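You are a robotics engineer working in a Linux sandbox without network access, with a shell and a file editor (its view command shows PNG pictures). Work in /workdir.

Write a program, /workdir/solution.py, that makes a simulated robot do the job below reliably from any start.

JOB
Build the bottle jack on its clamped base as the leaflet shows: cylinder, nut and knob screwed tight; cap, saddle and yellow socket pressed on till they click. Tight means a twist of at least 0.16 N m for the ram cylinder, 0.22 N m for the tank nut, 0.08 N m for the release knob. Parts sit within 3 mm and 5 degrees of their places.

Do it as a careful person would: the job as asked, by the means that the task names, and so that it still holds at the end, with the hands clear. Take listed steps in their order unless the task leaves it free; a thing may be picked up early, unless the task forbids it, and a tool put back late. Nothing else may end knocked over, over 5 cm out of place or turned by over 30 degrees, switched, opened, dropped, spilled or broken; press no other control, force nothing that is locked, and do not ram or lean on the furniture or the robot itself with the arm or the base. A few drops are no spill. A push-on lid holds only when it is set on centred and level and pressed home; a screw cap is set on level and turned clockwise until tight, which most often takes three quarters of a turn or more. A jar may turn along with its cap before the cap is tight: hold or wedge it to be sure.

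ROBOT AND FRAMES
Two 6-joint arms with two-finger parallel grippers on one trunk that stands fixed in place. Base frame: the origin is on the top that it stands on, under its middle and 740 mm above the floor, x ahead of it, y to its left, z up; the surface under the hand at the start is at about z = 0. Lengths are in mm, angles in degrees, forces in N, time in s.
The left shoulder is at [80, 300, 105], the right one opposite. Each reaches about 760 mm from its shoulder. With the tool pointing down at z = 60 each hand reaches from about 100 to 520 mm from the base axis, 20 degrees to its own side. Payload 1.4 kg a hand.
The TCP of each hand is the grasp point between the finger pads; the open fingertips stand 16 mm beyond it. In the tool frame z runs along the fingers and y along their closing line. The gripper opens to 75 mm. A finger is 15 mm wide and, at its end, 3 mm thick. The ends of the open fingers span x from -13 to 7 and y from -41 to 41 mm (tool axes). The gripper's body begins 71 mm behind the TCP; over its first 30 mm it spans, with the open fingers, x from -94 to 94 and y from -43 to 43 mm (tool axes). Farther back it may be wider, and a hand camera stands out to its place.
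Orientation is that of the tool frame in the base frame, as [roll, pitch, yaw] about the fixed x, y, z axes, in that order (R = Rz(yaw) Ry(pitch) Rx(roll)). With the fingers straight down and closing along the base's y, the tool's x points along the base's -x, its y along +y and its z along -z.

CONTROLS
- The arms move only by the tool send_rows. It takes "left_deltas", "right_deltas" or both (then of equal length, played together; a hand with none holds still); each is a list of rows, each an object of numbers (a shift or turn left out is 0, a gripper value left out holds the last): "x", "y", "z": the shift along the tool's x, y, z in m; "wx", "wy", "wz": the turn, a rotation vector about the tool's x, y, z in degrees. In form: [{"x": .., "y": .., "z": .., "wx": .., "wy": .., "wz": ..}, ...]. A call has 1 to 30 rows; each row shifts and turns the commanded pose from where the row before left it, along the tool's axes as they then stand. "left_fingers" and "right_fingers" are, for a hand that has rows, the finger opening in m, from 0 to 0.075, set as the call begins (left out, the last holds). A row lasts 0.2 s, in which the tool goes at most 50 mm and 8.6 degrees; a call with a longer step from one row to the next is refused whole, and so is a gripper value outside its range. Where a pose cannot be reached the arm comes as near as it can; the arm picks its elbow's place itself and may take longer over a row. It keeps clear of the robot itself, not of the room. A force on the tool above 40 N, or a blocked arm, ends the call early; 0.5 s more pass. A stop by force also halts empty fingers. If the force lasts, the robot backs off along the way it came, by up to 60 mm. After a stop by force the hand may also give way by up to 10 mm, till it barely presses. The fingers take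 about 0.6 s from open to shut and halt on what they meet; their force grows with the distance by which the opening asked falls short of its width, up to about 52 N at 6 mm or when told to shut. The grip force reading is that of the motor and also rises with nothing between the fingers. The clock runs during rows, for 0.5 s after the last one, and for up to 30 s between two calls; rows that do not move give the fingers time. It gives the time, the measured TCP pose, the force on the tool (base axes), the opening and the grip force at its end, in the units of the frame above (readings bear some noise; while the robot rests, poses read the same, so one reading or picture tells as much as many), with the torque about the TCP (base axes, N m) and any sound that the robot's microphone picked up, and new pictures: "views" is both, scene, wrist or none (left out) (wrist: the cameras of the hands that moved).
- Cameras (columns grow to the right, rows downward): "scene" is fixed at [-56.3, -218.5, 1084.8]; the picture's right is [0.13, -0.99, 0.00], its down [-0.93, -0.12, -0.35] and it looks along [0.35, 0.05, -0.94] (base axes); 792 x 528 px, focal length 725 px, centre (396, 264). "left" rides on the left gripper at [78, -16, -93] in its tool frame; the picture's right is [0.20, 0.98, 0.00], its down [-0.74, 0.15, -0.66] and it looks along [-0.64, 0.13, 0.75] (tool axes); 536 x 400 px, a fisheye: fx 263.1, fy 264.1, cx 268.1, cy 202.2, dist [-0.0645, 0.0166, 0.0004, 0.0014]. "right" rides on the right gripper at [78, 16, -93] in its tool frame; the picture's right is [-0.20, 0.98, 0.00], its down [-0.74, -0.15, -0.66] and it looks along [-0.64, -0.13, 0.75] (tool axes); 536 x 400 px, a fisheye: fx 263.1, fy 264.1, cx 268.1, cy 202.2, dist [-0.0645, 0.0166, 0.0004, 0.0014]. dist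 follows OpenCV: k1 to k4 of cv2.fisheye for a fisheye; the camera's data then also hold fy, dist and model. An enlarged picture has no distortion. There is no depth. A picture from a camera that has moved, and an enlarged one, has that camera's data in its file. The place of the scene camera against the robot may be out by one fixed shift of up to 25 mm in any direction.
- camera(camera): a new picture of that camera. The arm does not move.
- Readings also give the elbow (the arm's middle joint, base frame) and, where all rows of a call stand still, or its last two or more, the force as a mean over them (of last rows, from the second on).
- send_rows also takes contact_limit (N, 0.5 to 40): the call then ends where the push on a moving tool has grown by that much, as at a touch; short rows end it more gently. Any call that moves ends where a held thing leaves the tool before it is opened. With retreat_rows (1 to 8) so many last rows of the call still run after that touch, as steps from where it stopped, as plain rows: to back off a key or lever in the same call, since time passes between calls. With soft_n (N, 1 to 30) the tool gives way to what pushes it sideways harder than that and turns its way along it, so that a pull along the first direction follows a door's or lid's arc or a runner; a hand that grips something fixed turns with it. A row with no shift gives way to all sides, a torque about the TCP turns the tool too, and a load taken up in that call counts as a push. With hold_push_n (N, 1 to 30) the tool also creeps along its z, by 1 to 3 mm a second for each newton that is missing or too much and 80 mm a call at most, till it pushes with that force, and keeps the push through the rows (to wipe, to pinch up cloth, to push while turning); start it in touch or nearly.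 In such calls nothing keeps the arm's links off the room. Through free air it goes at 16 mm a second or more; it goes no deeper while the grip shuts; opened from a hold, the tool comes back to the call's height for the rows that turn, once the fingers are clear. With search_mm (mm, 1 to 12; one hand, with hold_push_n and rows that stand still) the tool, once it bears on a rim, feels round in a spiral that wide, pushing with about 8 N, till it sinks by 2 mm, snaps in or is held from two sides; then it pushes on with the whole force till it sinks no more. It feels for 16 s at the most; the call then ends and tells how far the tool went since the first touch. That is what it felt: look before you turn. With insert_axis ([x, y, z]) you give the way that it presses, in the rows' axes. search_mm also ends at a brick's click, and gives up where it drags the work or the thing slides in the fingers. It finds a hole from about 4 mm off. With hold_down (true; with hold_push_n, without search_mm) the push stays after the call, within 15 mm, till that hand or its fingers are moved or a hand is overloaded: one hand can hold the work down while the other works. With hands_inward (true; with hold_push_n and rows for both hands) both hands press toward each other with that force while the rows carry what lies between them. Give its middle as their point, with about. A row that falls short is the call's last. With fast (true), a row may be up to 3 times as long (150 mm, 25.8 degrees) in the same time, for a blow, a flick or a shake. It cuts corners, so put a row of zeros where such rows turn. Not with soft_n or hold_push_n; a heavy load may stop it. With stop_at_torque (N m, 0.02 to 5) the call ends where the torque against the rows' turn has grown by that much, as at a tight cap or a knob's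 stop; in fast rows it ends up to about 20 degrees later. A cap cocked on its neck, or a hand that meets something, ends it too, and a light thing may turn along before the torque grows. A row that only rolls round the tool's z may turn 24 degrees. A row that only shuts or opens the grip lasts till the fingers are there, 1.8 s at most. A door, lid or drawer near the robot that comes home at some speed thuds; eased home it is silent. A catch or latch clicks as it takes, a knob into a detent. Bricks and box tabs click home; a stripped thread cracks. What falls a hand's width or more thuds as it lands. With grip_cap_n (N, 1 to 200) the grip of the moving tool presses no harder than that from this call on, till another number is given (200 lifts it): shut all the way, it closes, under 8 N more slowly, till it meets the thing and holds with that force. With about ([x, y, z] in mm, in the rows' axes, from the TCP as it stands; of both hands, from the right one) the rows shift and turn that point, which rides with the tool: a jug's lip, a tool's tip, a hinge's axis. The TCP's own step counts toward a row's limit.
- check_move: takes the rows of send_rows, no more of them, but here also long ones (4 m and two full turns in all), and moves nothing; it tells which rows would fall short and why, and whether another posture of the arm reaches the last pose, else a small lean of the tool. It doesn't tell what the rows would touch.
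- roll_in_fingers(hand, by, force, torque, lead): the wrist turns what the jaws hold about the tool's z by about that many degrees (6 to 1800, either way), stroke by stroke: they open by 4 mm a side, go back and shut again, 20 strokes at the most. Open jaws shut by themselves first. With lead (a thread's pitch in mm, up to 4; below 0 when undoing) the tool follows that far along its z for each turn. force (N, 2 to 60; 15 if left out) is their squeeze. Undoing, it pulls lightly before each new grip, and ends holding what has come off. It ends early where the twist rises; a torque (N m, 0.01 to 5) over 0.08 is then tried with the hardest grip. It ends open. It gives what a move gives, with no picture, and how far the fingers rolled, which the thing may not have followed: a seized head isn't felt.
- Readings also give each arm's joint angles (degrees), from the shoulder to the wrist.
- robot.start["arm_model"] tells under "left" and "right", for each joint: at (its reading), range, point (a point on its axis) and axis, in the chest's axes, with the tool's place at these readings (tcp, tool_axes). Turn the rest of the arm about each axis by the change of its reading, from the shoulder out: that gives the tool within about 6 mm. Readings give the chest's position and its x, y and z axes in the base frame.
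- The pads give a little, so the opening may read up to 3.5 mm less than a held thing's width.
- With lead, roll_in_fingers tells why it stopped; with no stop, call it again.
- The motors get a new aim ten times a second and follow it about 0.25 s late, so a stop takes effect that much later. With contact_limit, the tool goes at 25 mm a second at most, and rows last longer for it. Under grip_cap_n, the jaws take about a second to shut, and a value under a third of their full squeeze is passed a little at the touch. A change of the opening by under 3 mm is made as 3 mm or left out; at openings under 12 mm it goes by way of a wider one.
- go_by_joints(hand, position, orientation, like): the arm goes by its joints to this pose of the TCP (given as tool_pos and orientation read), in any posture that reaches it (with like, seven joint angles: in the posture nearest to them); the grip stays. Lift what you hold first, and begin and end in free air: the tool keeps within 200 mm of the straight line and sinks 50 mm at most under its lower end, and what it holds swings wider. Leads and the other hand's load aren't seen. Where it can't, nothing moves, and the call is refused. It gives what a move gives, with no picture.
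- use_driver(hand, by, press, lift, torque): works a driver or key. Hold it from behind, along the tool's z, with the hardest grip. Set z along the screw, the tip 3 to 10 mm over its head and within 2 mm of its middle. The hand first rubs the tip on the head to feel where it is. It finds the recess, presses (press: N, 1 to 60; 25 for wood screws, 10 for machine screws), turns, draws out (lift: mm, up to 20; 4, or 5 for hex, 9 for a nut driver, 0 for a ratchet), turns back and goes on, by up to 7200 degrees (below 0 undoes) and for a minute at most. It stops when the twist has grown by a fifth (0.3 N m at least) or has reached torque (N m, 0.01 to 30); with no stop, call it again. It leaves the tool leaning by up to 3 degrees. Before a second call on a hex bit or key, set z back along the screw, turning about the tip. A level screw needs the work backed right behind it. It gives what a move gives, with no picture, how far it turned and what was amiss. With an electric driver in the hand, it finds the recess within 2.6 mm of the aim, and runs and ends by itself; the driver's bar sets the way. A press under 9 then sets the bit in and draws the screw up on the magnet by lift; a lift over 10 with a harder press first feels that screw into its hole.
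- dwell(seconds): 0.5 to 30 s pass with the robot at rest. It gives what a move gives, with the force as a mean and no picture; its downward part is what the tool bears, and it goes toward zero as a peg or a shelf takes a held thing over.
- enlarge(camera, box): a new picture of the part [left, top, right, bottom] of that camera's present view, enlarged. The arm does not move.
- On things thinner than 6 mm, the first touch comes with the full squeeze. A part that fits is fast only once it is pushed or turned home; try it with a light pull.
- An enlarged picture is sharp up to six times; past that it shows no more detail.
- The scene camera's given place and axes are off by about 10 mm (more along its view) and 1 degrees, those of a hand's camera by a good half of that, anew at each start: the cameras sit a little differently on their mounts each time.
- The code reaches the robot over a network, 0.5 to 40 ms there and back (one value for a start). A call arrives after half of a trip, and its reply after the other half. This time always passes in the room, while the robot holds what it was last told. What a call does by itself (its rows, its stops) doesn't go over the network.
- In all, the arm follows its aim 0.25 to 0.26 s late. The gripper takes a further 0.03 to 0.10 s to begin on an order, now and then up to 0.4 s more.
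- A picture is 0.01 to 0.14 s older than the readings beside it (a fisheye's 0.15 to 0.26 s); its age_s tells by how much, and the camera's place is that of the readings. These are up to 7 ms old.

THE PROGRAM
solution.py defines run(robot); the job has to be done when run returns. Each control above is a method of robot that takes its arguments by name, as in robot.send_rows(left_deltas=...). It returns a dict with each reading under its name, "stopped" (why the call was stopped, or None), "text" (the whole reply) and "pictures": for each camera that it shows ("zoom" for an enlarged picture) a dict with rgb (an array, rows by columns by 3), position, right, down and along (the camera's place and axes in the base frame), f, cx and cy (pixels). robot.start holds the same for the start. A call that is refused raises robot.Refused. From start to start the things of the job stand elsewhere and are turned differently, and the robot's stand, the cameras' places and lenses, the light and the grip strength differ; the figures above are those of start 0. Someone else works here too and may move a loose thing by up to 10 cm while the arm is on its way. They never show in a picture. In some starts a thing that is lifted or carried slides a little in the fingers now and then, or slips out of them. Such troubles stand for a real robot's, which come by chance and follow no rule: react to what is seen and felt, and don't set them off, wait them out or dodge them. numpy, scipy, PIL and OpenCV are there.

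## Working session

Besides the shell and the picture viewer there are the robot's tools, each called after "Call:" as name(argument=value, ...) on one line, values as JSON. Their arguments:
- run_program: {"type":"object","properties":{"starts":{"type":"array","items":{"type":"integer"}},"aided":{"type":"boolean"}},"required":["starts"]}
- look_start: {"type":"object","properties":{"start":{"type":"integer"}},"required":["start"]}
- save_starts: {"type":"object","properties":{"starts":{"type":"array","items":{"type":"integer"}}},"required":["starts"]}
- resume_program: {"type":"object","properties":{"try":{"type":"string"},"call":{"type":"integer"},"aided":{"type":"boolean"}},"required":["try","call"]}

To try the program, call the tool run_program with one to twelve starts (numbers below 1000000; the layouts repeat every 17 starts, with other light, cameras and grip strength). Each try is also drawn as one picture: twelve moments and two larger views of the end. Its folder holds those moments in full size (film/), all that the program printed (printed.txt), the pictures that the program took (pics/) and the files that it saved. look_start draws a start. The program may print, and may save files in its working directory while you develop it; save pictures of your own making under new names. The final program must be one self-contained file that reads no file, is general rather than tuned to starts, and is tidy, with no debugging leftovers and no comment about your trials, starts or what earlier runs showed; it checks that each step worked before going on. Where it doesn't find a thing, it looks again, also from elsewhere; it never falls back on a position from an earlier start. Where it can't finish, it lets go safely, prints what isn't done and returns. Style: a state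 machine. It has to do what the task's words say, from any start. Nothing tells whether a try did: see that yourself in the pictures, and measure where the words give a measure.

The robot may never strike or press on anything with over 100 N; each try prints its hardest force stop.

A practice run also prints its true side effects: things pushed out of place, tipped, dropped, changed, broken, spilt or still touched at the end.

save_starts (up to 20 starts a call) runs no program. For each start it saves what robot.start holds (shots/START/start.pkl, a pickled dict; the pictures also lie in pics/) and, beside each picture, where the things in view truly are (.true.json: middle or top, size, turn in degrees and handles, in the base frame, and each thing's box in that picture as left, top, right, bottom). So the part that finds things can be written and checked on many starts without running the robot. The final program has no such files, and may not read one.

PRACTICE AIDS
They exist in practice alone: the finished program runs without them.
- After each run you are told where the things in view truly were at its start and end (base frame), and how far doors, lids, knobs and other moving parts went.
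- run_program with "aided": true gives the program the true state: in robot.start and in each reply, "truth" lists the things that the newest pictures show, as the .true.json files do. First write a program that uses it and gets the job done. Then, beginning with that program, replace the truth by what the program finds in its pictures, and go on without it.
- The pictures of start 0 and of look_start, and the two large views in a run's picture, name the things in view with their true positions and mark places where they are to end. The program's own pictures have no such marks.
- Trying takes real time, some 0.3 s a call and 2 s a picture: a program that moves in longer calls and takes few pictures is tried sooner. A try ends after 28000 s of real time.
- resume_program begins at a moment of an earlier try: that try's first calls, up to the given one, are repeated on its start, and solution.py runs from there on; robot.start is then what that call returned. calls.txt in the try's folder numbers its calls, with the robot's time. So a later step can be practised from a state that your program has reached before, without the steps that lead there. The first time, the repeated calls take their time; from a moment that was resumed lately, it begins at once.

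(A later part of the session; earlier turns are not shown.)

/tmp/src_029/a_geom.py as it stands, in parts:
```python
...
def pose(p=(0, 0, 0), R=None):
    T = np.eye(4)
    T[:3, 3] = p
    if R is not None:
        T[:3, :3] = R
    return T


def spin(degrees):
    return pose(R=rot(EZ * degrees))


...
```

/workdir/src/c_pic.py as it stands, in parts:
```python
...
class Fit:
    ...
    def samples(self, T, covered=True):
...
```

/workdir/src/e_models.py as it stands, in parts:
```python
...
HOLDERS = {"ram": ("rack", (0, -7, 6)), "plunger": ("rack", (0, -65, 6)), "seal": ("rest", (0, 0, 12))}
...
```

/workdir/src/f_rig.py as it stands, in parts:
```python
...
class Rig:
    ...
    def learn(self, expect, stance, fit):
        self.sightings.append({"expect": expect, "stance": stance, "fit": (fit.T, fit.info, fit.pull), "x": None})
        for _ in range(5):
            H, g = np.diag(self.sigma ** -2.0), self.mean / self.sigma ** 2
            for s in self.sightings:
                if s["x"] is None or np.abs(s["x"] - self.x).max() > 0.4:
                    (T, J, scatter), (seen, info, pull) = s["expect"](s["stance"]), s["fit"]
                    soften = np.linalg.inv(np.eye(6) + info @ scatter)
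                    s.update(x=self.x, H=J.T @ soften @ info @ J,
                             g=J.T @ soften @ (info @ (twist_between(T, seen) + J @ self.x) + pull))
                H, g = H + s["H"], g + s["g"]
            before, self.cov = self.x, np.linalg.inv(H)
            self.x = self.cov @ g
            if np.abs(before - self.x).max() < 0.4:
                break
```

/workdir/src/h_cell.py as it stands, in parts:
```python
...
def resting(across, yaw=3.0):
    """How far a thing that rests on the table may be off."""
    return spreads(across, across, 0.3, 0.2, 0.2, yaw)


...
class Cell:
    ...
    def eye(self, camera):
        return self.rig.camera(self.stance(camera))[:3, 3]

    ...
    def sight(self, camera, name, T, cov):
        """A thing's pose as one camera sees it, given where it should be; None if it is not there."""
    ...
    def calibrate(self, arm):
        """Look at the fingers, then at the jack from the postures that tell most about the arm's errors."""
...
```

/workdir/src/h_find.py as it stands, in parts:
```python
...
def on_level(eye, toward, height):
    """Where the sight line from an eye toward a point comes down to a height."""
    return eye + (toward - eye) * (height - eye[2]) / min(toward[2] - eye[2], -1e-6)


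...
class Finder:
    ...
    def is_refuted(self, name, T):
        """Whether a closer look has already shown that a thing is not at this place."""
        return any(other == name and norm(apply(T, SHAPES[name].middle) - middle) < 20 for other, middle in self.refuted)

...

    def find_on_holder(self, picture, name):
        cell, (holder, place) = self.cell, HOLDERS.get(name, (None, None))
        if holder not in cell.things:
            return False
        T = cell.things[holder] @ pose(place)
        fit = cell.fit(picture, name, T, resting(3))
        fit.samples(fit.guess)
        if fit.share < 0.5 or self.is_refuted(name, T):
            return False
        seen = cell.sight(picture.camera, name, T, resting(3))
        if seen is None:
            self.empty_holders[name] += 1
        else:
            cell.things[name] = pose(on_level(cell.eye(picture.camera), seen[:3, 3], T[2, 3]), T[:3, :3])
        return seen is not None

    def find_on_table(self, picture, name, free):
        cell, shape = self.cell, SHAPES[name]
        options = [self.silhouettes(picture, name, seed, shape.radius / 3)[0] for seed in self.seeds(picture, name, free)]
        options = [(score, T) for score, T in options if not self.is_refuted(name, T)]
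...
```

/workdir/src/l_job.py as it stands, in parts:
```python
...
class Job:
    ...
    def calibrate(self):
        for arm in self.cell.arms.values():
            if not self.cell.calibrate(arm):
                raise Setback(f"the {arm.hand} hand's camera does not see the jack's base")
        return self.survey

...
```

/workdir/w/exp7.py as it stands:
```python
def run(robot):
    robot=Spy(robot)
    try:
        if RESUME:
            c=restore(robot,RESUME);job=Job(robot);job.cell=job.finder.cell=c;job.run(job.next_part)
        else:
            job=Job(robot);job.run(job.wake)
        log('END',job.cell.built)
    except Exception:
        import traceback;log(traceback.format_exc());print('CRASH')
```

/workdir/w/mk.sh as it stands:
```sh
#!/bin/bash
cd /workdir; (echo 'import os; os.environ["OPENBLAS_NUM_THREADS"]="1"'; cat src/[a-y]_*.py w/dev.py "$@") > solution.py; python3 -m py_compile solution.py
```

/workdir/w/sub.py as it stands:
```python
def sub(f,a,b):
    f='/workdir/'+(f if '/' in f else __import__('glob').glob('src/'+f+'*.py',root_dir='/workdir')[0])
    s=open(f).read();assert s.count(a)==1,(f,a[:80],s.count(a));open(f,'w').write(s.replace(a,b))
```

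```bash
cd /workdir/w; python3 - <<'EOF'
from sub import sub
sub('f_r','''"x": None})
        for _ in range(5):''','''"x": None})
        self.solve()

    def forget(self, hand):
        """Drop all that one hand's camera has told."""
        self.sightings = [s for s in self.sightings if s["stance"] is None or s["stance"].hand != hand]
        self.solve()

    def solve(self):
        for _ in range(5):''')
sub('l_j','''            if not self.cell.calibrate(arm):
''','''            if not self.cell.calibrate(arm):
                self.cell.rig.forget(arm.hand)
''')
sub('h_f','''    def find_on_holder(self, picture, name):
        cell, (holder, place) = self.cell, HOLDERS.get(name, (None, None))
        if holder not in cell.things:
            return False
        T = cell.things[holder] @ pose(place)
        fit = cell.fit(picture, name, T, resting(3))
        fit.samples(fit.guess)
        if fit.share < 0.5 or self.is_refuted(name, T):
            return False
        seen = cell.sight(picture.camera, name, T, resting(3))
        if seen is None:
            self.empty_holders[name] += 1
        else:
            cell.things[name] = pose(on_level(cell.eye(picture.camera), seen[:3, 3], T[2, 3]), T[:3, :3])
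        return seen is not None
''','''    def find_on_holder(self, picture, name):
        """Look for a part on its holder; the rack looks much the same from either end, so both are tried."""
        cell, (holder, place) = self.cell, HOLDERS.get(name, (None, None))
        if holder not in cell.things:
            return False
        for turn in (0, 180) if name == "plunger" else (0,):
            T = cell.things[holder] @ spin(turn) @ pose(place)
            fit = cell.fit(picture, name, T, resting(3))
            fit.samples(fit.guess)
            if fit.share < 0.5 or self.is_refuted(name, T):
                continue
            seen = cell.sight(picture.camera, name, T, resting(3))
            if seen is not None:
                cell.things[holder] = cell.things[holder] @ spin(turn)
                cell.things[name] = pose(on_level(cell.eye(picture.camera), seen[:3, 3], T[2, 3]), T[:3, :3])
                return True
            self.empty_holders[name] += turn == 0
        return False
''')
EOF
./sum 035_start177 2>/dev/null | head; grep -n "SETBACK" ../runs/035_start177/log.txt; awk '/SNAPSHOT plunger/,/SNAPSHOT socket/' ../runs/035_start177/log.txt | cut -c1-190 | head -120
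```

```text
== 035_start177 [997|1515|91] END ['knob
254 CHECK knob [0.48 -0.6 -0.04 -0.61 -0.46 -0.]
307 CHECK cap [-0.15 0.19 -0.29 -0.11 -0.25 -0.04]
357 CHECK seal [0.12 0.34 0.34 -0.03 0.05 0.02]
476 CHECK cylinder [0.12 -0.17 -0.39 -0.07 0.58 -0.05]
539 CHECK ram [-0.13 1.12 1.72 -0.55 -0.95 0.33]
591 CHECK tank [0.76 -1.04 -0.31 -0.06 -0.08 -0.07]
793 CHECK nut [0.32 1. 0.02 0.07 -0.1 -20.38]
850 CHECK saddle [0.81 -0.31 -0.21 -0.8 -0.57 -0.06]
905 SETBACK carry the plunger does not go onto its seat
1106:[905|1404|81] SETBACK carry the plunger does not go onto its seat
[850|1323|75] SNAPSHOT plunger 850
[850|1323|75] STATE locate plunger
[852|1325|75]    > l 14  1402.2 [-143.2    7.7  137.9] tilt [-0.2 10.7] F [ 0.2 -0.4  1. ] L [-0.8  0.4 -0.9] Tz 0.05 w 39.8 0.0
[853|1327|75] examine left plunger [344.15 260.07   5.79] [(0.57, -0.22, 0.34, 90), (0.26, -0.07, 0.45, 90), (0.15, 0.04, 0.64, 90)]
[853|1327|76] locate plunger left [(0.88, [333.0, 229.0, 6.0], 0), (0.35, [344.0, 260.0, 6.0], 90), (0.22, [415.0, 238.0, 6.0], 90), (0.14, [379.0, 261.0, 6.0], 90)]
[854|1330|76]    > l 26  1408.8 [-223.1   19.2  105.3] tilt [40.8 -2.5] F [-1.8 -1.4  0.4] L [-0.  -1.2 -1.2] Tz -0.01 w 39.8 0.0
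[855|1332|76] examine left plunger [293.81 193.13   5.76] [(0.51, 0.4, 0.5, 90), (0.29, 0.42, 0.56, 0), (0.7, 0.05, 0.15, 90), (0.18, 0.17, 0.56, 90), (0.26, 0.05, 0.32, 90)]
[855|1333|77] locate plunger left [(0.77, [333.0, 227.0, 6.0], 0), (0.37, [294.0, 193.0, 6.0], 90), (0.36, [320.0, 230.0, -0.0], 0), (0.34, [355.0, 223.0, 6.0], 90)]
[855|1333|77] STATE plan plunger
[855|1334|79] PLAN plunger -1.74 [('left', 20, np.float64(58.0), [312.0, -9.0, 24.0], 0, 0)] False
[855|1334|79] STATE take plunger
[856|1336|79]    > l 3 cap=200 fingers=0.028 1413.0 [-223.2   18.8  104.6] tilt [40.9 -2.6] F [-1.2 -1.1  0.4] L [ 0.4 -0.8 -0.1] Tz 0.0 w 27.9 0.0
[857|1339|79]    > l 28  1419.2 [-151.2    4.4   97.9] tilt [ 5.4 19. ] F [ 1.1 -0.1  1.1] L [-1.2 -1.4 -1.6] Tz -0.01 w 27.9 0.2
[858|1340|79] sight left plunger 0.79 0.0 0.56 [ 0.87  0.63  0.12 -0.03  0.02  0.  ] 0.32
[859|1341|79]    > l 5  1420.9 [-147.    10.3   78.4] tilt [ 5.5 19. ] F [0.  0.6 1.6] L [-0.7  0.2 -0.3] Tz -0.03 w 27.9 0.1
[860|1342|79] sight left plunger 0.74 -0.04 0.57 [-0.01 -0.1   0.09 -0.01  0.   -0.  ] 0.3
[861|1343|79]    > l 6  1422.8 [-146.2   14.4   67. ] tilt [ 5.5 18.4] F [-1.4 -0.3  0.4] L [-0.3 -0.9 -1.5] Tz 0.01 w 27.9 0.1
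[862|1344|79]    > l 3  1423.9 [-146.2   15.3   63.6] tilt [ 5.5 18.5] F [-0.8 -0.   1.5] L [-0.3 -1.1 -1.4] Tz -0.01 w 27.9 0.0
[863|1346|79]    > l 3 cap=35 fingers=0.0 1425.6 [-146.    14.6   62.9] tilt [ 5.7 18.5] F [-0.5 -0.3  0.6] L [ 0.4 -0.9 -0.7] Tz 0.01 w 10.9 33.7
[864|1347|79] sight left plunger 0.6 -0.03 0.31 [-0.11 -0.26 -0.02  0.11 -0.02 -0.01] 0.34
[865|1348|79]    > l 3  1426.9 [-145.    17.8    6.1] tilt [0.1 0.1] F [-1.9  0.5 -0.1] L [ 1.  -0.2  1.1] Tz -0.01 w 10.9 32.9
[866|1349|79]    > l 4  1428.3 [-144.7   19.    11.2] tilt [0.1 0. ] F [ 1.5 -0.6 -0.6] L [-0.1  0.4  2.8] Tz 0.0 w 10.9 33.2
[867|1351|79]    > l 4  1430.1 [-145.2   17.    20.2] tilt [0.1 0.2] F [-0.9  0.7 -1.7] L [0.5 0.6 2.3] Tz -0.01 w 10.5 32.1
[868|1352|79]    > l 4  1431.5 [-145.2   16.9   23.7] tilt [0.1 0.1] F [-0.2 -0.5 -2. ] L [ 1.2 -0.3  5.1] Tz -0.01 w 10.5 32.8
[869|1353|79]    > l 4  1432.8 [-145.2   16.9   34.4] tilt [0.1 0.2] F [-0.3  0.3 -2.2] L [ 2.  -0.4  4. ] Tz -0.01 w 10.5 32.3
[870|1355|79] held plunger 0.54 -0.07 0.75 [-2.5   0.07 -4.21  0.08  2.47  0.02] 0.3
[871|1356|80] held plunger 0.54 -0.06 0.75 [-2.39  0.07 -4.38  0.1   2.46  0.02] 0.29
[871|1356|80] STATE carry plunger
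[872|1361|80]    > l 30  1439.8 [88.  -7.3 84.5] tilt [1.5 1.6] F [-4.5  4.2 -3.4] L [  5.9  -2.9 -12.4] Tz 0.08 w 10.5 32.4
[873|1362|80]    > l 5  1441.4 [92.5 -2.7 69.4] tilt [1.1 1.7] F [ 1.3 -2.1  1.7] L [-0.   0.3  2.6] Tz 0.02 w 10.5 32.2
[874|1363|80] held plunger 0.61 -0.01 0.78 [-0.02  0.08 -4.92 -0.04 -0.09 -0.  ] 0.33
[875|1364|80] held plunger 0.6 -0.02 0.78 [ 0.06  0.   -5.06 -0.03 -0.13 -0.  ] 0.33
[876|1366|80] jack left 0.67 0.59 [-0.68 -0.94  0.25  0.07 -0.04 -0.12]
[877|1366|80]    > l 3  1443.1 [90.7 -2.5 64.1] tilt [0.3 0.6] F [ 2.2 -2.6  0.7] L [ 0.3 -0.9  5.7] Tz 0.0 w 10.5 32.2
[878|1367|80]    > l 3  1444.3 [92.  -1.4 66.4] tilt [0.1 0.4] F [-1.8  1.9 -2.1] L [ 0.2 -1.   3.5] Tz -0.02 w 10.5 32.4
[879|1368|80] held plunger 0.59 -0.05 0.78 [ 0.06 -0.04 -0.07 -0.02 -0.07 -0.  ] 0.33
[880|1369|81] jack left 0.69 0.58 [-0.19 -0.56  0.37  0.08 -0.01 -0.12]
[881|1370|81]    > l 3  1445.7 [92.7 -1.3 66.5] tilt [-0.1  0.3] F [ 1.8 -0.9  0.8] L [-0.4 -0.7  2.2] Tz 0.0 w 10.5 31.9
[882|1371|81]    > l 3  1446.9 [92.3 -2.1 63.9] tilt [0.1 0.4] F [ 2.3 -2.1  1. ] L [-0.2 -0.4  3.4] Tz -0.01 w 10.5 32.7
[883|1372|81]    > l 3  1448.0 [92.3 -2.1 62.5] tilt [0.1 0.4] F [ 1.4 -1.6  0.6] L [-0.2 -0.5  3.5] Tz -0.02 w 10.5 32.4
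[884|1372|81]    > l 3  1449.2 [92.4 -2.  62.5] tilt [0.1 0.4] F [ 1.1 -1.1  0.5] L [-0.1 -0.4  2.2] Tz 0.0 w 10.5 32.4
[885|1373|81]    > l 3  1450.3 [92.5 -1.9 62. ] tilt [0.1 0.4] F [ 1.3 -2.   2.2] L [-0.3 -0.3  1.4] Tz -0.03 w 10.5 32.3
[886|1374|81]    > l 3  1451.5 [92.5 -1.8 62. ] tilt [0.  0.3] F [ 1.9 -2.   2.8] L [-0.1  0.1  0.1] Tz -0.01 w 10.5 32.1
[887|1374|81]    > l 3  1452.6 [92.6 -1.7 61.9] tilt [-0.1  0.3] F [ 1.9 -2.1  3.9] L [ 0.1  0.6 -1.1] Tz 0.04 w 10.5 32.7
[887|1375|81] entered [ 0.38  0.12 38.42] [92.21 -1.95 23.48]
[888|1375|81]    > l 4  1453.9 [92.3 -1.9 61.2] tilt [-0.9 -0.4] F [-0.   0.1  5.3] L [  0.7  -1.4 -10.4] Tz 0.0 w 10.5 32.4
[889|1376|81] held plunger 0.54 -0.07 0.78 [-0.03  0.05  0.05  0.05  0.02 -0.  ] 0.35
[889|1376|81] stalled [ 0.11 -0.09 37.73] -0.0
[890|1380|81]    > l 28  1460.3 [92.3 -2.  61.5] tilt [0.1 0.4] F [-0.5  0.3  2.2] L [-3.1  3.5 -7. ] Tz -0.01 w 10.5 32.5
[891|1381|81]    > l 4  1461.6 [92.5 -1.8 62.3] tilt [-0.1  0.2] F [ 0.4 -0.7 -0.7] L [ 0.1 -0.8  0.9] Tz 0.01 w 10.5 32.7
[892|1382|81]    > l 4  1463.0 [92.9 -1.6 61.4] tilt [-0.7 -0.3] F [ 0.8 -1.   5.3] L [ 0.9 -1.  -8.3] Tz 0.03 w 10.5 32.5
[893|1382|81] held plunger 0.54 -0.07 0.78 [-0.01  0.04  0.    0.03  0.01 -0.  ] 0.34
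[893|1382|81] stalled [ 0.65  0.26 37.93] -0.0
[894|1387|81]    > l 27  1469.1 [92.6 -1.7 61.6] tilt [-0.1  0.2] F [-0.2  0.   2.4] L [-3.1  3.7 -6.9] Tz 0.02 w 10.5 32.0
[895|1388|81]    > l 4  1470.4 [93.  -1.3 62.2] tilt [-0.1  0.2] F [-0.3  0.3 -0.6] L [-0.3 -0.4  1. ] Tz 0.02 w 10.5 31.9
[896|1389|81]    > l 4  1471.7 [93.2 -1.2 61.6] tilt [-0.8 -0.4] F [ 0.8 -1.2  5.3] L [ 1.  -0.7 -8.4] Tz -0.01 w 10.5 32.3
[897|1390|81] held plunger 0.56 -0.07 0.78 [-0.01  0.03  0.    0.03 -0.   -0.  ] 0.34
[897|1390|81] stalled [ 1.01  0.61 38.12] -0.0
[898|1395|81]    > l 27  1477.9 [91.9 -0.7 61.7] tilt [ 0.1 -0. ] F [-1.2  0.5  1.3] L [-3.5  3.6 -6.8] Tz 0.0 w 10.5 31.9
[899|1396|81]    > l 4  1479.2 [92.7 -1.  61.9] tilt [-0.   0.1] F [-1.1  1.6 -1.3] L [-0.1 -0.2  1.4] Tz 0.0 w 10.5 32.1
[900|1397|81]    > l 4  1480.6 [92.8 -0.9 61.4] tilt [-0.7 -0.5] F [ 0.5 -0.4  5. ] L [ 0.4 -1.3 -8.1] Tz 0.02 w 10.5 31.9
[901|1398|81] held plunger 0.56 -0.07 0.78 [-0.12  0.16  0.02  0.13  0.12  0.  ] 0.35
[901|1398|81] stalled [ 0.48  0.82 37.94] -0.0
[902|1402|81]    > l 27  1486.7 [91.8 -0.4 61.6] tilt [ 0.  -0.1] F [-0.4 -0.4  2.2] L [-3.6  3.4 -6.9] Tz 0.05 w 10.5 32.1
[903|1403|81]    > l 4  1488.0 [92.3 -0.5 62.1] tilt [-0.1 -0.1] F [ 0.2 -0.4 -0. ] L [-0.5 -0.7  1.1] Tz -0.01 w 10.5 31.9
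[904|1404|81]    > l 4  1489.4 [92.6 -0.5 61.6] tilt [-0.5 -0.4] F [-0.  -1.   5.7] L [-0.2 -1.2 -8.4] Tz 0.0 w 10.5 32.3
[905|1404|81] held plunger 0.55 -0.07 0.78 [-0.05  0.06  0.01  0.08  0.02 -0.  ] 0.34
[905|1404|81] stalled [ 0.36  1.28 38.16] -0.0
[905|1404|81] SETBACK carry the plunger does not go onto its seat
[905|1404|81] STATE recover plunger
[906|1405|81]    > r 0 seconds=1 1491.0 [ 550.2 -147.5  323.3] tilt [29.9 21.9] F [ 0.3 -0.   0.3] L [ 0.4  0.  -2.4] Tz -0.01 w 59.8 0.0
[906|1405|81] STATE carry plunger
[907|1406|81]    > l 4  1492.4 [91.1 -3.6 72.9] tilt [1.5 1.7] F [-1.4  1.3 -1.6] L [ 0.4 -1.6  2.7] Tz 0.03 w 10.5 32.7
[908|1407|82] held plunger 0.59 -0.0 0.78 [ 0.02 -0.02 -0.04 -0.   -0.05 -0.  ] 0.34
[909|1408|82] held plunger 0.71 -0.01 0.77 [ 1.86 -1.48 -2.42 -1.36 -1.72 -0.  ] 0.34
[910|1409|82] jack left 0.68 0.6 [-0.18 -0.76  0.38  0.07  0.01 -0.12]
[911|1410|82]    > l 3  1494.1 [92.7 -1.2 68.3] tilt [ 0.1 -0.1] F [ 0.8 -1.8  0.5] L [-0.1 -0.8  1.4] Tz 0.01 w 10.5 32.0
[912|1411|82]    > l 3  1495.2 [92.  -1.9 62.7] tilt [0.3 0.1] F [ 1.8 -2.6  0.9] L [-0.4 -0.6  3. ] Tz -0.01 w 10.5 32.7
[913|1412|82] held plunger 0.67 -0.1 0.77 [-0.08  0.03  0.06  0.03  0.07  0.  ] 0.3
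[914|1414|82] jack left 0.68 0.6 [-0.59 -0.84  0.31  0.07 -0.02 -0.1 ]
[915|1415|82]    > l 3  1496.7 [91.8 -2.  61.4] tilt [0.3 0.2] F [ 1.6 -2.4  1.2] L [-0.2 -0.8  3.1] Tz 0.0 w 10.5 32.1
[916|1415|82]    > l 3  1497.8 [91.9 -2.  61.3] tilt [0.3 0.2] F [-0.6  0.9 -0.9] L [-0.5 -1.3  3.2] Tz -0.01 w 10.5 32.6
[917|1416|82]    > l 3  1499.0 [91.8 -2.  60.7] tilt [0.3 0.2] F [ 1.9 -2.2  0.5] L [-0.5 -1.6  3.9] Tz 0.03 w 10.5 32.2
[918|1417|82]    > l 3  1500.1 [91.9 -1.9 60.7] tilt [0.3 0.2] F [-0.5  1.1 -0.7] L [-0.5 -1.8  3.9] Tz -0.03 w 10.5 32.4
[919|1418|82]    > l 3  1501.2 [92.9 -1.6 62.1] tilt [0.2 0. ] F [-1.4  2.3 -2.1] L [-0.9 -1.5  2.5] Tz 0.0 w 10.5 32.0
[920|1418|82]    > l 3  1502.4 [92.6 -2.5 60.3] tilt [0.3 0.2] F [ 2.5 -2.4  1. ] L [-0.9 -1.1  3. ] Tz -0.06 w 10.5 32.1
[921|1419|82]    > l 3  1503.5 [92.6 -2.6 59.1] tilt [0.3 0.2] F [ 1.4 -1.   0.2] L [-0.9 -1.1  2.9] Tz -0.01 w 10.5 31.9
[922|1420|82]    > l 3  1504.7 [92.9 -2.3 58.8] tilt [0.3 0.1] F [ 1.4 -1.   0.2] L [-1.1 -1.   1.9] Tz -0.04 w 10.5 32.5
[923|1421|82]    > l 3  1505.8 [92.4 -3.3 56.2] tilt [0.4 0.3] F [ 2.  -2.4  1.2] L [-0.4 -0.9  3.1] Tz -0.01 w 10.5 32.5
[923|1421|82] entered [ 0.02 -0.97 32.9 ] [92.41 -2.35 23.3 ]
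[924|1422|82]    > l 4  1507.2 [92.6 -2.8 47.7] tilt [0.3 0.2] F [ 0.5 -0.4  0.6] L [-0.4 -0.7  1.6] Tz 0.02 w 10.5 33.1
[925|1422|82]    > l 4  1508.5 [92.5 -2.8 39.6] tilt [0.3 0.2] F [ 0.6 -1.   0.6] L [ 0.1 -0.6  1.6] Tz 0.0 w 10.5 32.6
[926|1423|82]    > l 3  1509.7 [92.4 -2.8 34.3] tilt [0.2 0.2] F [ 0.5 -1.   1. ] L [ 0.3 -0.8  1.5] Tz -0.01 w 10.5 32.7
[927|1424|82]    > l 3  1510.8 [92.5 -2.7 31.5] tilt [0.2 0.2] F [ 0.4 -0.8  0.3] L [ 0.2 -0.7  0.6] Tz -0.02 w 10.5 32.2
[928|1425|82]    > l 3  1511.9 [92.4 -2.7 28.8] tilt [0.2 0.2] F [-0.   0.2  0.1] L [ 0.6 -0.7  0.6] Tz 0.01 w 10.5 32.3
[929|1426|82]    > l 3  1513.1 [92.4 -2.8 27.1] tilt [0.2 0.2] F [ 0.8 -0.6  0.9] L [ 0.3 -1.   0.3] Tz 0.0 w 10.5 32.5
[930|1427|82]    > l 3  1514.2 [92.5 -2.6 25.1] tilt [0.1 0.1] F [ 0.5 -0.1  0.7] L [ 0.5 -0.8  0.3] Tz 0.0 w 10.5 31.7
[931|1427|82]    > l 3  1515.4 [92.5 -2.6 24.1] tilt [0.1 0.1] F [ 0.7 -1.1  2.6] L [ 0.5 -0.8 -0.7] Tz 0.03 w 10.5 32.5
[932|1428|82]    > l 3  1516.5 [92.5 -2.6 24. ] tilt [0.1 0.1] F [ 1.4 -1.5  4.3] L [ 0.6 -0.7 -2.6] Tz -0.02 w 10.5 32.4
[933|1429|82] held plunger 0.61 0.06 0.26 [ 0.02  0.47  0.04  0.43 -0.03 -0.  ] 0.34
[933|1429|82] stalled [-0.4  -0.18  0.71] -0.0
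[933|1429|82] STATE fasten plunger
[934|1430|82]    > l 3  1517.8 [92.1 -2.7 24.2] tilt [0.6 0.1] F [ 0.3 -0.2  0.1] L [ 0.2  0.1 -0.1] Tz -0.01 w 10.5 32.2
[935|1430|82]    > l 3 cap=200 fingers=0.022 1519.1 [92.  -2.7 24.2] tilt [0.6 0.1] F [-1.   1.2 -0.3] L [ 0.1  0.  -0.1] Tz -0.07 w 21.8 0.1
[936|1431|82]    > l 6  1520.9 [ 84.1 -10.3 112.2] tilt [13.5 13.6] F [ 0.  -0.2 -1.9] L [-1.3 -0.5  3.8] Tz 0.04 w 21.8 0.1
[936|1431|82] STATE check plunger
[937|1433|83] jack left 0.68 0.6 [-0.12 -0.09  0.18  0.03 -0.02 -0.13]
[938|1434|83] sight left plunger 0.68 0.25 0.49 [-0.89 -0.43 -0.    0.47  0.16 -0.1 ] 0.4
[938|1434|83] CHECK plunger [-0.89 -0.43 -0.    0.47  0.16 -0.1 ]
[938|1434|83] STATE next_part plunger
[938|1434|83] SNAPSHOT socket 938
```

```bash
cd /workdir; cat w/cfg.py; w/mk.sh w/cfg.py w/exp7.py; cp solution.py w/solution_036.py
```

```text
RESUME=None
```

Call:
run_program(starts=[170,173,178,179,180,181,182,183,184,185,186,187])

```text
start 170: the program ran to its end; ended at 1632 s after 1012 calls; force stops 0; side effects: none; picture: runs/036_start170/film.png
truly, at the start (base frame, mm): tank seal middle [282.0, -246.0, 14.0], turned -81.0 degrees; jack ram middle [345.0, 170.0, 77.0], turned -59.0 degrees; oil tank middle [410.0, 345.0, 50.0], turned -23.0 degrees; pump plunger middle [295.0, 140.0, 36.0], turned -59.0 degrees; overload valve cap middle [285.0, -39.0, 8.0], turned 4.0 degrees; release knob middle [260.0, -119.0, 17.0], turned 131.0 degrees; ram cylinder middle [442.0, -23.0, 56.0], turned 68.0 degrees; tank nut middle [113.0, 35.0, 12.0], turned -74.0 degrees; jack saddle middle [210.0, -67.0, 8.0], turned 104.0 degrees; handle socket middle [484.0, 89.0, 16.0], turned -169.0 degrees; valve stand middle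 [430.0, -200.0, 11.0], turned -90.0 degrees; tube rack middle [351.0, 174.0, 13.0], turned -59.0 degrees; seal rest middle [282.0, -246.0, 6.0], turned -81.0 degrees; leaflet middle [599.0, -386.0, 133.0], turned -84.0 degrees
truly, at the end (base frame, mm): tank seal middle [375.0, 36.0, 20.0], turned -30.0 degrees; jack ram middle [374.0, 36.0, 89.0], turned -75.0 degrees; oil tank middle [374.0, 35.0, 72.0], turned -76.0 degrees; pump plunger middle [372.0, -56.0, 54.0], turned -90.0 degrees; overload valve cap middle [408.0, -14.0, 32.0], turned -10.0 degrees; release knob middle [334.0, -14.0, 39.0], turned 132.0 degrees; ram cylinder middle [374.0, 36.0, 74.0], turned 85.0 degrees; tank nut middle [374.0, 36.0, 133.0], turned 10.0 degrees; jack saddle middle [374.0, 36.0, 160.0], turned 136.0 degrees; handle socket middle [379.0, -56.0, 90.0], turned -90.0 degrees; seal rest middle [282.0, -246.0, 6.0], turned -81.0 degrees; tube rack middle [351.0, 174.0, 13.0], turned -59.0 degrees
carry: stopped in row 11 (left hand): the held thing left the tool; the commanded pose is now the measured one
take: the fingers did not close on the socket
The jack is built.

start 173: the program ran to its end; ended at 1525 s after 977 calls; force stops 0; side effects: none; picture: runs/036_start173/film.png
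truly, at the start (base frame, mm): tank seal middle [209.0, -428.0, 14.0], turned -124.0 degrees; jack ram middle [387.0, 88.0, 77.0], turned -91.0 degrees; oil tank middle [301.0, 1.0, 50.0], turned 170.0 degrees; pump plunger middle [329.0, 89.0, 36.0], turned -91.0 degrees; overload valve cap middle [257.0, -355.0, 8.0], turned 101.0 degrees; release knob middle [354.0, -286.0, 17.0], turned 87.0 degrees; ram cylinder middle [277.0, -180.0, 56.0], turned -13.0 degrees; tank nut middle [625.0, 129.0, 12.0], turned 20.0 degrees; jack saddle middle [492.0, -68.0, 8.0], turned -70.0 degrees; handle socket middle [220.0, -274.0, 16.0], turned -16.0 degrees; valve stand middle [430.0, -300.0, 11.0], turned -90.0 degrees; tube rack middle [394.0, 87.0, 13.0], turned -91.0 degrees; leaflet middle [614.0, -405.0, 133.0], turned -85.0 degrees; seal rest middle [209.0, -428.0, 6.0], turned -124.0 degrees
truly, at the end (base frame, mm): tank seal middle [374.0, -64.0, 20.0], turned 30.0 degrees; jack ram middle [374.0, -64.0, 89.0], turned -105.0 degrees; oil tank middle [374.0, -64.0, 72.0], turned 172.0 degrees; pump plunger middle [372.0, -156.0, 54.0], turned -120.0 degrees; overload valve cap middle [408.0, -114.0, 32.0], turned 148.0 degrees; jack saddle middle [374.0, -64.0, 160.0], turned -113.0 degrees; handle socket middle [379.0, -156.0, 90.0], turned -90.0 degrees; seal rest middle [209.0, -428.0, 6.0], turned -124.0 degrees
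The jack is built.

start 178: the program ran to its end; ended at 1531 s after 930 calls; force stops 0; side effects: none; picture: runs/036_start178/film.png
truly, at the start (base frame, mm): tank seal middle [243.0, -230.0, 14.0], turned -126.0 degrees; jack ram middle [406.0, 132.0, 77.0], turned -94.0 degrees; oil tank middle [333.0, 353.0, 50.0], turned -5.0 degrees; pump plunger middle [348.0, 135.0, 36.0], turned -94.0 degrees; overload valve cap middle [421.0, -114.0, 8.0], turned -178.0 degrees; release knob middle [245.0, 41.0, 9.0], turned -109.0 degrees; ram cylinder middle [440.0, 304.0, 56.0], turned 49.0 degrees; tank nut middle [153.0, 125.0, 12.0], turned 98.0 degrees; jack saddle middle [166.0, -38.0, 8.0], turned -58.0 degrees; handle socket middle [145.0, -100.0, 16.0], turned 67.0 degrees; valve stand middle [380.0, -200.0, 11.0], turned -90.0 degrees; leaflet middle [575.0, -297.0, 133.0], turned -94.0 degrees; tube rack middle [413.0, 131.0, 13.0], turned -94.0 degrees; seal rest middle [243.0, -230.0, 6.0], turned -126.0 degrees
truly, at the end (base frame, mm): tank seal middle [324.0, 37.0, 20.0], turned -150.0 degrees; jack ram middle [324.0, 36.0, 89.0], turned -105.0 degrees; oil tank middle [324.0, 36.0, 72.0], turned -60.0 degrees; pump plunger middle [322.0, -56.0, 54.0], turned -105.0 degrees; overload valve cap middle [358.0, -14.0, 32.0], turned -177.0 degrees; release knob middle [284.0, -14.0, 39.0], turned 119.0 degrees; ram cylinder middle [324.0, 36.0, 74.0], turned 19.0 degrees; tank nut middle [324.0, 36.0, 133.0], turned -170.0 degrees; jack saddle middle [324.0, 36.0, 160.0], turned -63.0 degrees; handle socket middle [329.0, -56.0, 90.0], turned -90.0 degrees
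find_jack: the jack's base is not to be seen
The jack is built.

start 179: the program ran to its end; ended at 1615 s after 998 calls; force stops 0; side effects: none; picture: runs/036_start179/film.png
truly, at the start (base frame, mm): tank seal middle [161.0, -93.0, 14.0], turned -105.0 degrees; jack ram middle [372.0, 432.0, 77.0], turned -105.0 degrees; oil tank middle [368.0, 593.0, 50.0], turned 179.0 degrees; pump plunger middle [316.0, 447.0, 36.0], turned -105.0 degrees; overload valve cap middle [324.0, -54.0, 8.0], turned 33.0 degrees; release knob middle [164.0, 88.0, 17.0], turned 28.0 degrees; ram cylinder middle [535.0, 213.0, 56.0], turned -154.0 degrees; tank nut middle [526.0, 304.0, 12.0], turned 122.0 degrees; jack saddle middle [337.0, 44.0, 8.0], turned 3.0 degrees; handle socket middle [325.0, -228.0, 16.0], turned -116.0 degrees; leaflet middle [592.0, -185.0, 133.0], turned -94.0 degrees; tube rack middle [379.0, 430.0, 13.0], turned -105.0 degrees; valve stand middle [430.0, 0.0, 11.0], turned -90.0 degrees; seal rest middle [161.0, -93.0, 6.0], turned -105.0 degrees
truly, at the end (base frame, mm): tank seal middle [375.0, 236.0, 20.0], turned -30.0 degrees; jack ram middle [374.0, 236.0, 89.0], turned -169.0 degrees; oil tank middle [375.0, 236.0, 72.0], turned 119.0 degrees; pump plunger middle [372.0, 144.0, 54.0], turned -162.0 degrees; overload valve cap middle [408.0, 186.0, 32.0], turned 167.0 degrees; release knob middle [334.0, 186.0, 39.0], turned 73.0 degrees; ram cylinder middle [374.0, 236.0, 74.0], turned -123.0 degrees; tank nut middle [374.0, 236.0, 133.0], turned 160.0 degrees; jack saddle middle [374.0, 236.0, 160.0], turned 32.0 degrees; handle socket middle [380.0, 144.0, 90.0], turned -90.0 degrees; tube rack middle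 [380.0, 433.0, 13.0], turned -103.0 degrees
carry: stopped in row 7 (left hand): the held thing left the tool; the commanded pose is now the measured one
The jack is built.

start 180: the program ran to its end; ended at 1566 s after 996 calls; force stops 0; side effects: none; picture: runs/036_start180/film.png
truly, at the start (base frame, mm): tank seal middle [238.0, -100.0, 14.0], turned -102.0 degrees; jack ram middle [359.0, 374.0, 77.0], turned -79.0 degrees; oil tank middle [508.0, 558.0, 50.0], turned -13.0 degrees; pump plunger middle [302.0, 363.0, 36.0], turned -79.0 degrees; overload valve cap middle [495.0, -42.0, 8.0], turned -68.0 degrees; release knob middle [271.0, 171.0, 17.0], turned -144.0 degrees; ram cylinder middle [207.0, 524.0, 56.0], turned 140.0 degrees; tank nut middle [173.0, 301.0, 12.0], turned -80.0 degrees; jack saddle middle [150.0, -11.0, 8.0], turned -149.0 degrees; handle socket middle [90.0, 128.0, 16.0], turned 96.0 degrees; tube rack middle [366.0, 375.0, 13.0], turned -79.0 degrees; seal rest middle [238.0, -100.0, 6.0], turned -102.0 degrees; valve stand middle [430.0, 0.0, 11.0], turned -90.0 degrees; leaflet middle [640.0, -80.0, 133.0], turned -85.0 degrees
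truly, at the end (base frame, mm): tank seal middle [374.0, 236.0, 20.0], turned -15.0 degrees; jack ram middle [374.0, 236.0, 89.0], turned -105.0 degrees; oil tank middle [375.0, 236.0, 72.0], turned -57.0 degrees; pump plunger middle [372.0, 144.0, 54.0], turned -120.0 degrees; overload valve cap middle [408.0, 186.0, 32.0], turned -52.0 degrees; release knob middle [334.0, 186.0, 39.0], turned -142.0 degrees; ram cylinder middle [374.0, 236.0, 74.0], turned 94.0 degrees; tank nut middle [374.0, 236.0, 133.0], turned 160.0 degrees; jack saddle middle [374.0, 236.0, 160.0], turned -88.0 degrees; handle socket middle [379.0, 144.0, 90.0], turned -90.0 degrees; tube rack middle [366.0, 375.0, 13.0], turned -79.0 degrees
fasten: the cap does not click
The jack is built.

start 181: the program ran to its end; ended at 1571 s after 980 calls; force stops 0; side effects: none; picture: runs/036_start181/film.png
truly, at the start (base frame, mm): tank seal middle [305.0, -400.0, 14.0], turned -97.0 degrees; jack ram middle [397.0, 150.0, 77.0], turned -96.0 degrees; oil tank middle [164.0, 151.0, 50.0], turned -14.0 degrees; pump plunger middle [339.0, 156.0, 36.0], turned -96.0 degrees; overload valve cap middle [272.0, -52.0, 8.0], turned 97.0 degrees; release knob middle [338.0, -286.0, 17.0], turned 34.0 degrees; ram cylinder middle [210.0, -63.0, 56.0], turned -19.0 degrees; tank nut middle [212.0, 64.0, 12.0], turned -157.0 degrees; jack saddle middle [331.0, -218.0, 8.0], turned 114.0 degrees; handle socket middle [485.0, 13.0, 16.0], turned -52.0 degrees; valve stand middle [430.0, -250.0, 11.0], turned -90.0 degrees; tube rack middle [404.0, 149.0, 13.0], turned -96.0 degrees; seal rest middle [305.0, -400.0, 6.0], turned -97.0 degrees; leaflet middle [608.0,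 -281.0, 133.0], turned -97.0 degrees
truly, at the end (base frame, mm): tank seal middle [375.0, -14.0, 20.0], turned 106.0 degrees; jack ram middle [374.0, -14.0, 89.0], turned -119.0 degrees; oil tank middle [375.0, -14.0, 72.0], turned -44.0 degrees; pump plunger middle [372.0, -106.0, 54.0], turned -120.0 degrees; release knob middle [334.0, -64.0, 39.0], turned 95.0 degrees; tank nut middle [374.0, -14.0, 133.0], turned -156.0 degrees; jack saddle middle [374.0, -14.0, 160.0], turned 147.0 degrees; handle socket middle [379.0, -106.0, 90.0], turned -90.0 degrees; seal rest middle [305.0, -400.0, 6.0], turned -97.0 degrees
The jack is built.

start 182: the program ran to its end; ended at 1822 s after 960 calls; force stops 0; side effects: ja ram on the floor; picture: runs/036_start182/film.png
truly, at the start (base frame, mm): tank seal middle [277.0, -324.0, 14.0], turned -86.0 degrees; jack ram middle [282.0, 139.0, 77.0], turned -73.0 degrees; oil tank middle [184.0, -58.0, 50.0], turned -169.0 degrees; pump plunger middle [226.0, 122.0, 36.0], turned -73.0 degrees; overload valve cap middle [440.0, -374.0, 8.0], turned 158.0 degrees; release knob middle [406.0, -420.0, 17.0], turned -67.0 degrees; ram cylinder middle [403.0, 20.0, 56.0], turned -36.0 degrees; tank nut middle [509.0, 217.0, 12.0], turned 94.0 degrees; jack saddle middle [247.0, -237.0, 8.0], turned -118.0 degrees; handle socket middle [477.0, -69.0, 16.0], turned -112.0 degrees; valve stand middle [380.0, -300.0, 11.0], turned -90.0 degrees; seal rest middle [277.0, -324.0, 6.0], turned -86.0 degrees; tube rack middle [288.0, 142.0, 13.0], turned -73.0 degrees; leaflet middle [593.0, -401.0, 133.0], turned -86.0 degrees
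truly, at the end (base frame, mm): tank seal middle [323.0, -64.0, 20.0], turned -15.0 degrees; jack ram middle [-527.0, 864.0, -728.0], turned 69.0 degrees; oil tank middle [184.0, -58.0, 50.0], turned -168.0 degrees; overload valve cap middle [358.0, -114.0, 32.0], turned -82.0 degrees; ram cylinder middle [324.0, -64.0, 74.0], turned -2.0 degrees; tank nut middle [509.0, 217.0, 12.0], turned 94.0 degrees; jack saddle middle [247.0, -237.0, 8.0], turned -118.0 degrees; handle socket middle [477.0, -69.0, 16.0], turned -112.0 degrees; seal rest middle [277.0, -324.0, 6.0], turned -86.0 degrees; valve stand middle [380.0, -300.0, 11.0], turned -90.0 degrees
carry: stopped in row 9 (right hand): the held thing left the tool; the commanded pose is now the measured one
seek: the ram is not to be seen
seek: the ram is not to be seen
seek: the ram is not to be seen
seek: the ram is not to be seen
Not done: ram, tank, nut, saddle, plunger, socket

start 183: the program ran to its end; ended at 1464 s after 938 calls; force stops 0; side effects: none; picture: runs/036_start183/film.png
truly, at the start (base frame, mm): tank seal middle [227.0, -352.0, 14.0], turned -60.0 degrees; jack ram middle [304.0, 145.0, 77.0], turned -85.0 degrees; oil tank middle [91.0, 55.0, 50.0], turned 160.0 degrees; pump plunger middle [246.0, 140.0, 36.0], turned -85.0 degrees; overload valve cap middle [213.0, 1.0, 8.0], turned 83.0 degrees; release knob middle [234.0, -215.0, 17.0], turned 53.0 degrees; ram cylinder middle [294.0, 333.0, 56.0], turned 96.0 degrees; tank nut middle [565.0, 202.0, 12.0], turned -168.0 degrees; jack saddle middle [428.0, 16.0, 8.0], turned 66.0 degrees; handle socket middle [248.0, -470.0, 16.0], turned 71.0 degrees; valve stand middle [380.0, -250.0, 11.0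], turned -90.0 degrees; leaflet middle [592.0, -312.0, 133.0], turned -94.0 degrees; tube rack middle [311.0, 146.0, 13.0], turned -85.0 degrees; seal rest middle [227.0, -352.0, 6.0], turned -60.0 degrees
truly, at the end (base frame, mm): tank seal middle [324.0, -14.0, 20.0], turned 45.0 degrees; jack ram middle [324.0, -14.0, 89.0], turned -106.0 degrees; oil tank middle [325.0, -14.0, 72.0], turned -170.0 degrees; pump plunger middle [322.0, -106.0, 54.0], turned -120.0 degrees; overload valve cap middle [358.0, -64.0, 32.0], turned 55.0 degrees; release knob middle [284.0, -64.0, 39.0], turned 55.0 degrees; ram cylinder middle [324.0, -14.0, 74.0], turned 67.0 degrees; tank nut middle [324.0, -14.0, 133.0], turned 177.0 degrees; jack saddle middle [324.0, -14.0, 160.0], turned 53.0 degrees; handle socket middle [330.0, -106.0, 90.0], turned -90.0 degrees
The jack is built.

start 184: the program ran to its end; ended at 705 s after 383 calls; force stops 0; side effects: none; picture: runs/036_start184/film.png
truly, at the start (base frame, mm): tank seal middle [325.0, -295.0, 14.0], turned -103.0 degrees; jack ram middle [350.0, 281.0, 77.0], turned -111.0 degrees; oil tank middle [378.0, 454.0, 50.0], turned -98.0 degrees; pump plunger middle [296.0, 302.0, 36.0], turned -111.0 degrees; overload valve cap middle [130.0, -206.0, 8.0], turned 63.0 degrees; release knob middle [228.0, -187.0, 17.0], turned 80.0 degrees; ram cylinder middle [430.0, 51.0, 56.0], turned 111.0 degrees; tank nut middle [194.0, 117.0, 12.0], turned 155.0 degrees; jack saddle middle [401.0, -239.0, 8.0], turned 0.0 degrees; handle socket middle [433.0, -39.0, 16.0], turned 176.0 degrees; tube rack middle [357.0, 278.0, 13.0], turned -111.0 degrees; seal rest middle [325.0, -295.0,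 6.0], turned -103.0 degrees; valve stand middle [380.0, -150.0, 11.0], turned -90.0 degrees; leaflet middle [614.0, -211.0, 133.0], turned -89.0 degrees
truly, at the end (base frame, mm): tank seal middle [330.0, 110.0, 26.0], turned -34.0 degrees; jack ram middle [350.0, 281.0, 77.0], turned -111.0 degrees; oil tank middle [378.0, 454.0, 50.0], turned -98.0 degrees; pump plunger middle [296.0, 302.0, 36.0], turned -111.0 degrees; ram cylinder middle [430.0, 51.0, 56.0], turned 111.0 degrees; tank nut middle [194.0, 117.0, 12.0], turned 155.0 degrees; jack saddle middle [401.0, -239.0, 8.0], turned 0.0 degrees; handle socket middle [433.0, -39.0, 16.0], turned 176.0 degrees; seal rest middle [325.0, -295.0, 6.0], turned -103.0 degrees; valve stand middle [380.0, -150.0, 11.0], turned -90.0 degrees
carry: stopped in row 2 (right hand): the held thing left the tool; the commanded pose is now the measured one
seek: the seal is not to be seen
CRASH

start 185: the program ran to its end; ended at 1556 s after 954 calls; force stops 0; side effects: none; picture: runs/036_start185/film.png
truly, at the start (base frame, mm): tank seal middle [330.0, -296.0, 14.0], turned -102.0 degrees; jack ram middle [425.0, 219.0, 77.0], turned -76.0 degrees; oil tank middle [413.0, 422.0, 50.0], turned -31.0 degrees; pump plunger middle [368.0, 205.0, 36.0], turned -76.0 degrees; overload valve cap middle [361.0, -106.0, 8.0], turned -43.0 degrees; release knob middle [450.0, -106.0, 17.0], turned 6.0 degrees; ram cylinder middle [482.0, -50.0, 56.0], turned -94.0 degrees; tank nut middle [158.0, 332.0, 12.0], turned 29.0 degrees; handle socket middle [245.0, 91.0, 16.0], turned 172.0 degrees; tube rack middle [432.0, 220.0, 13.0], turned -76.0 degrees; seal rest middle [330.0, -296.0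, 6.0], turned -102.0 degrees; valve stand middle [430.0, -200.0, 11.0], turned -90.0 degrees; leaflet middle [616.0, -364.0, 133.0], turned -89.0 degrees
truly, at the end (base frame, mm): tank seal middle [374.0, 36.0, 20.0], turned -45.0 degrees; jack ram middle [374.0, 36.0, 89.0], turned -106.0 degrees; oil tank middle [375.0, 36.0, 72.0], turned -90.0 degrees; pump plunger middle [372.0, -56.0, 54.0], turned -105.0 degrees; overload valve cap middle [408.0, -14.0, 32.0], turned 78.0 degrees; release knob middle [334.0, -14.0, 39.0], turned 143.0 degrees; ram cylinder middle [374.0, 36.0, 74.0], turned -33.0 degrees; tank nut middle [374.0, 36.0, 133.0], turned 70.0 degrees; jack saddle middle [374.0, 36.0, 160.0], turned -68.0 degrees; handle socket middle [379.0, -56.0, 90.0], turned -90.0 degrees; seal rest middle [330.0, -296.0, 6.0], turned -102.0 degrees
The jack is built.

start 186: the program ran to its end; ended at 1415 s after 892 calls; force stops 0; side effects: none; picture: runs/036_start186/film.png
truly, at the start (base frame, mm): tank seal middle [336.0, -587.0, 14.0], turned -104.0 degrees; jack ram middle [464.0, -117.0, 77.0], turned -68.0 degrees; oil tank middle [132.0, -1.0, 50.0], turned -28.0 degrees; pump plunger middle [411.0, -139.0, 36.0], turned -68.0 degrees; overload valve cap middle [227.0, -358.0, 8.0], turned 155.0 degrees; release knob middle [477.0, -268.0, 17.0], turned -67.0 degrees; ram cylinder middle [174.0, -209.0, 56.0], turned 60.0 degrees; tank nut middle [230.0, -288.0, 12.0], turned 93.0 degrees; jack saddle middle [258.0, -482.0, 8.0], turned -162.0 degrees; handle socket middle [557.0, -295.0, 16.0], turned 52.0 degrees; tube rack middle [471.0, -114.0, 13.0], turned -68.0 degrees; valve stand middle [430.0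, -500.0, 11.0], turned -90.0 degrees; seal rest middle [336.0, -587.0, 6.0], turned -104.0 degrees; leaflet middle [588.0, -573.0, 133.0], turned -93.0 degrees
truly, at the end (base frame, mm): tank seal middle [374.0, -265.0, 20.0], turned 0.0 degrees; jack ram middle [374.0, -264.0, 89.0], turned -90.0 degrees; oil tank middle [375.0, -264.0, 72.0], turned -104.0 degrees; pump plunger middle [372.0, -356.0, 54.0], turned -105.0 degrees; overload valve cap middle [408.0, -314.0, 32.0], turned -86.0 degrees; release knob middle [334.0, -314.0, 39.0], turned -54.0 degrees; tank nut middle [374.0, -264.0, 133.0], turned 56.0 degrees; jack saddle middle [374.0, -264.0, 160.0], turned -133.0 degrees; handle socket middle [379.0, -356.0, 90.0], turned -90.0 degrees; seal rest middle [336.0, -587.0, 6.0], turned -104.0 degrees; valve stand middle [430.0, -500.0, 11.0], turned -90.0 degrees
The jack is built.

start 187: the program ran to its end; ended at 1463 s after 930 calls; force stops 0; side effects: none; picture: runs/036_start187/film.png
truly, at the start (base frame, mm): tank seal middle [282.0, -246.0, 14.0], turned -81.0 degrees; jack ram middle [345.0, 170.0, 77.0], turned -59.0 degrees; oil tank middle [410.0, 345.0, 50.0], turned -23.0 degrees; pump plunger middle [295.0, 140.0, 36.0], turned -59.0 degrees; overload valve cap middle [285.0, -39.0, 8.0], turned 4.0 degrees; release knob middle [260.0, -119.0, 17.0], turned 131.0 degrees; ram cylinder middle [442.0, -23.0, 56.0], turned 68.0 degrees; tank nut middle [113.0, 35.0, 12.0], turned -74.0 degrees; jack saddle middle [210.0, -67.0, 8.0], turned 104.0 degrees; handle socket middle [484.0, 89.0, 16.0], turned -169.0 degrees; valve stand middle [430.0, -200.0, 11.0], turned -90.0 degrees; tube rack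 middle [351.0, 174.0, 13.0], turned -59.0 degrees; seal rest middle [282.0, -246.0, 6.0], turned -81.0 degrees; leaflet middle [599.0, -386.0, 133.0], turned -84.0 degrees
truly, at the end (base frame, mm): tank seal middle [374.0, 37.0, 20.0], turned -30.0 degrees; jack ram middle [374.0, 36.0, 89.0], turned -74.0 degrees; oil tank middle [375.0, 36.0, 72.0], turned -81.0 degrees; pump plunger middle [372.0, -56.0, 54.0], turned -90.0 degrees; overload valve cap middle [408.0, -14.0, 32.0], turned -11.0 degrees; release knob middle [334.0, -14.0, 39.0], turned 132.0 degrees; ram cylinder middle [374.0, 36.0, 74.0], turned 86.0 degrees; tank nut middle [374.0, 36.0, 133.0], turned 10.0 degrees; jack saddle middle [374.0, 36.0, 160.0], turned 137.0 degrees; handle socket middle [378.0, -56.0, 90.0], turned -90.0 degrees; seal rest middle [282.0, -246.0, 6.0], turned -81.0 degrees; tube rack middle [351.0, 174.0, 13.0], turned -59.0 degrees
The jack is built.
```

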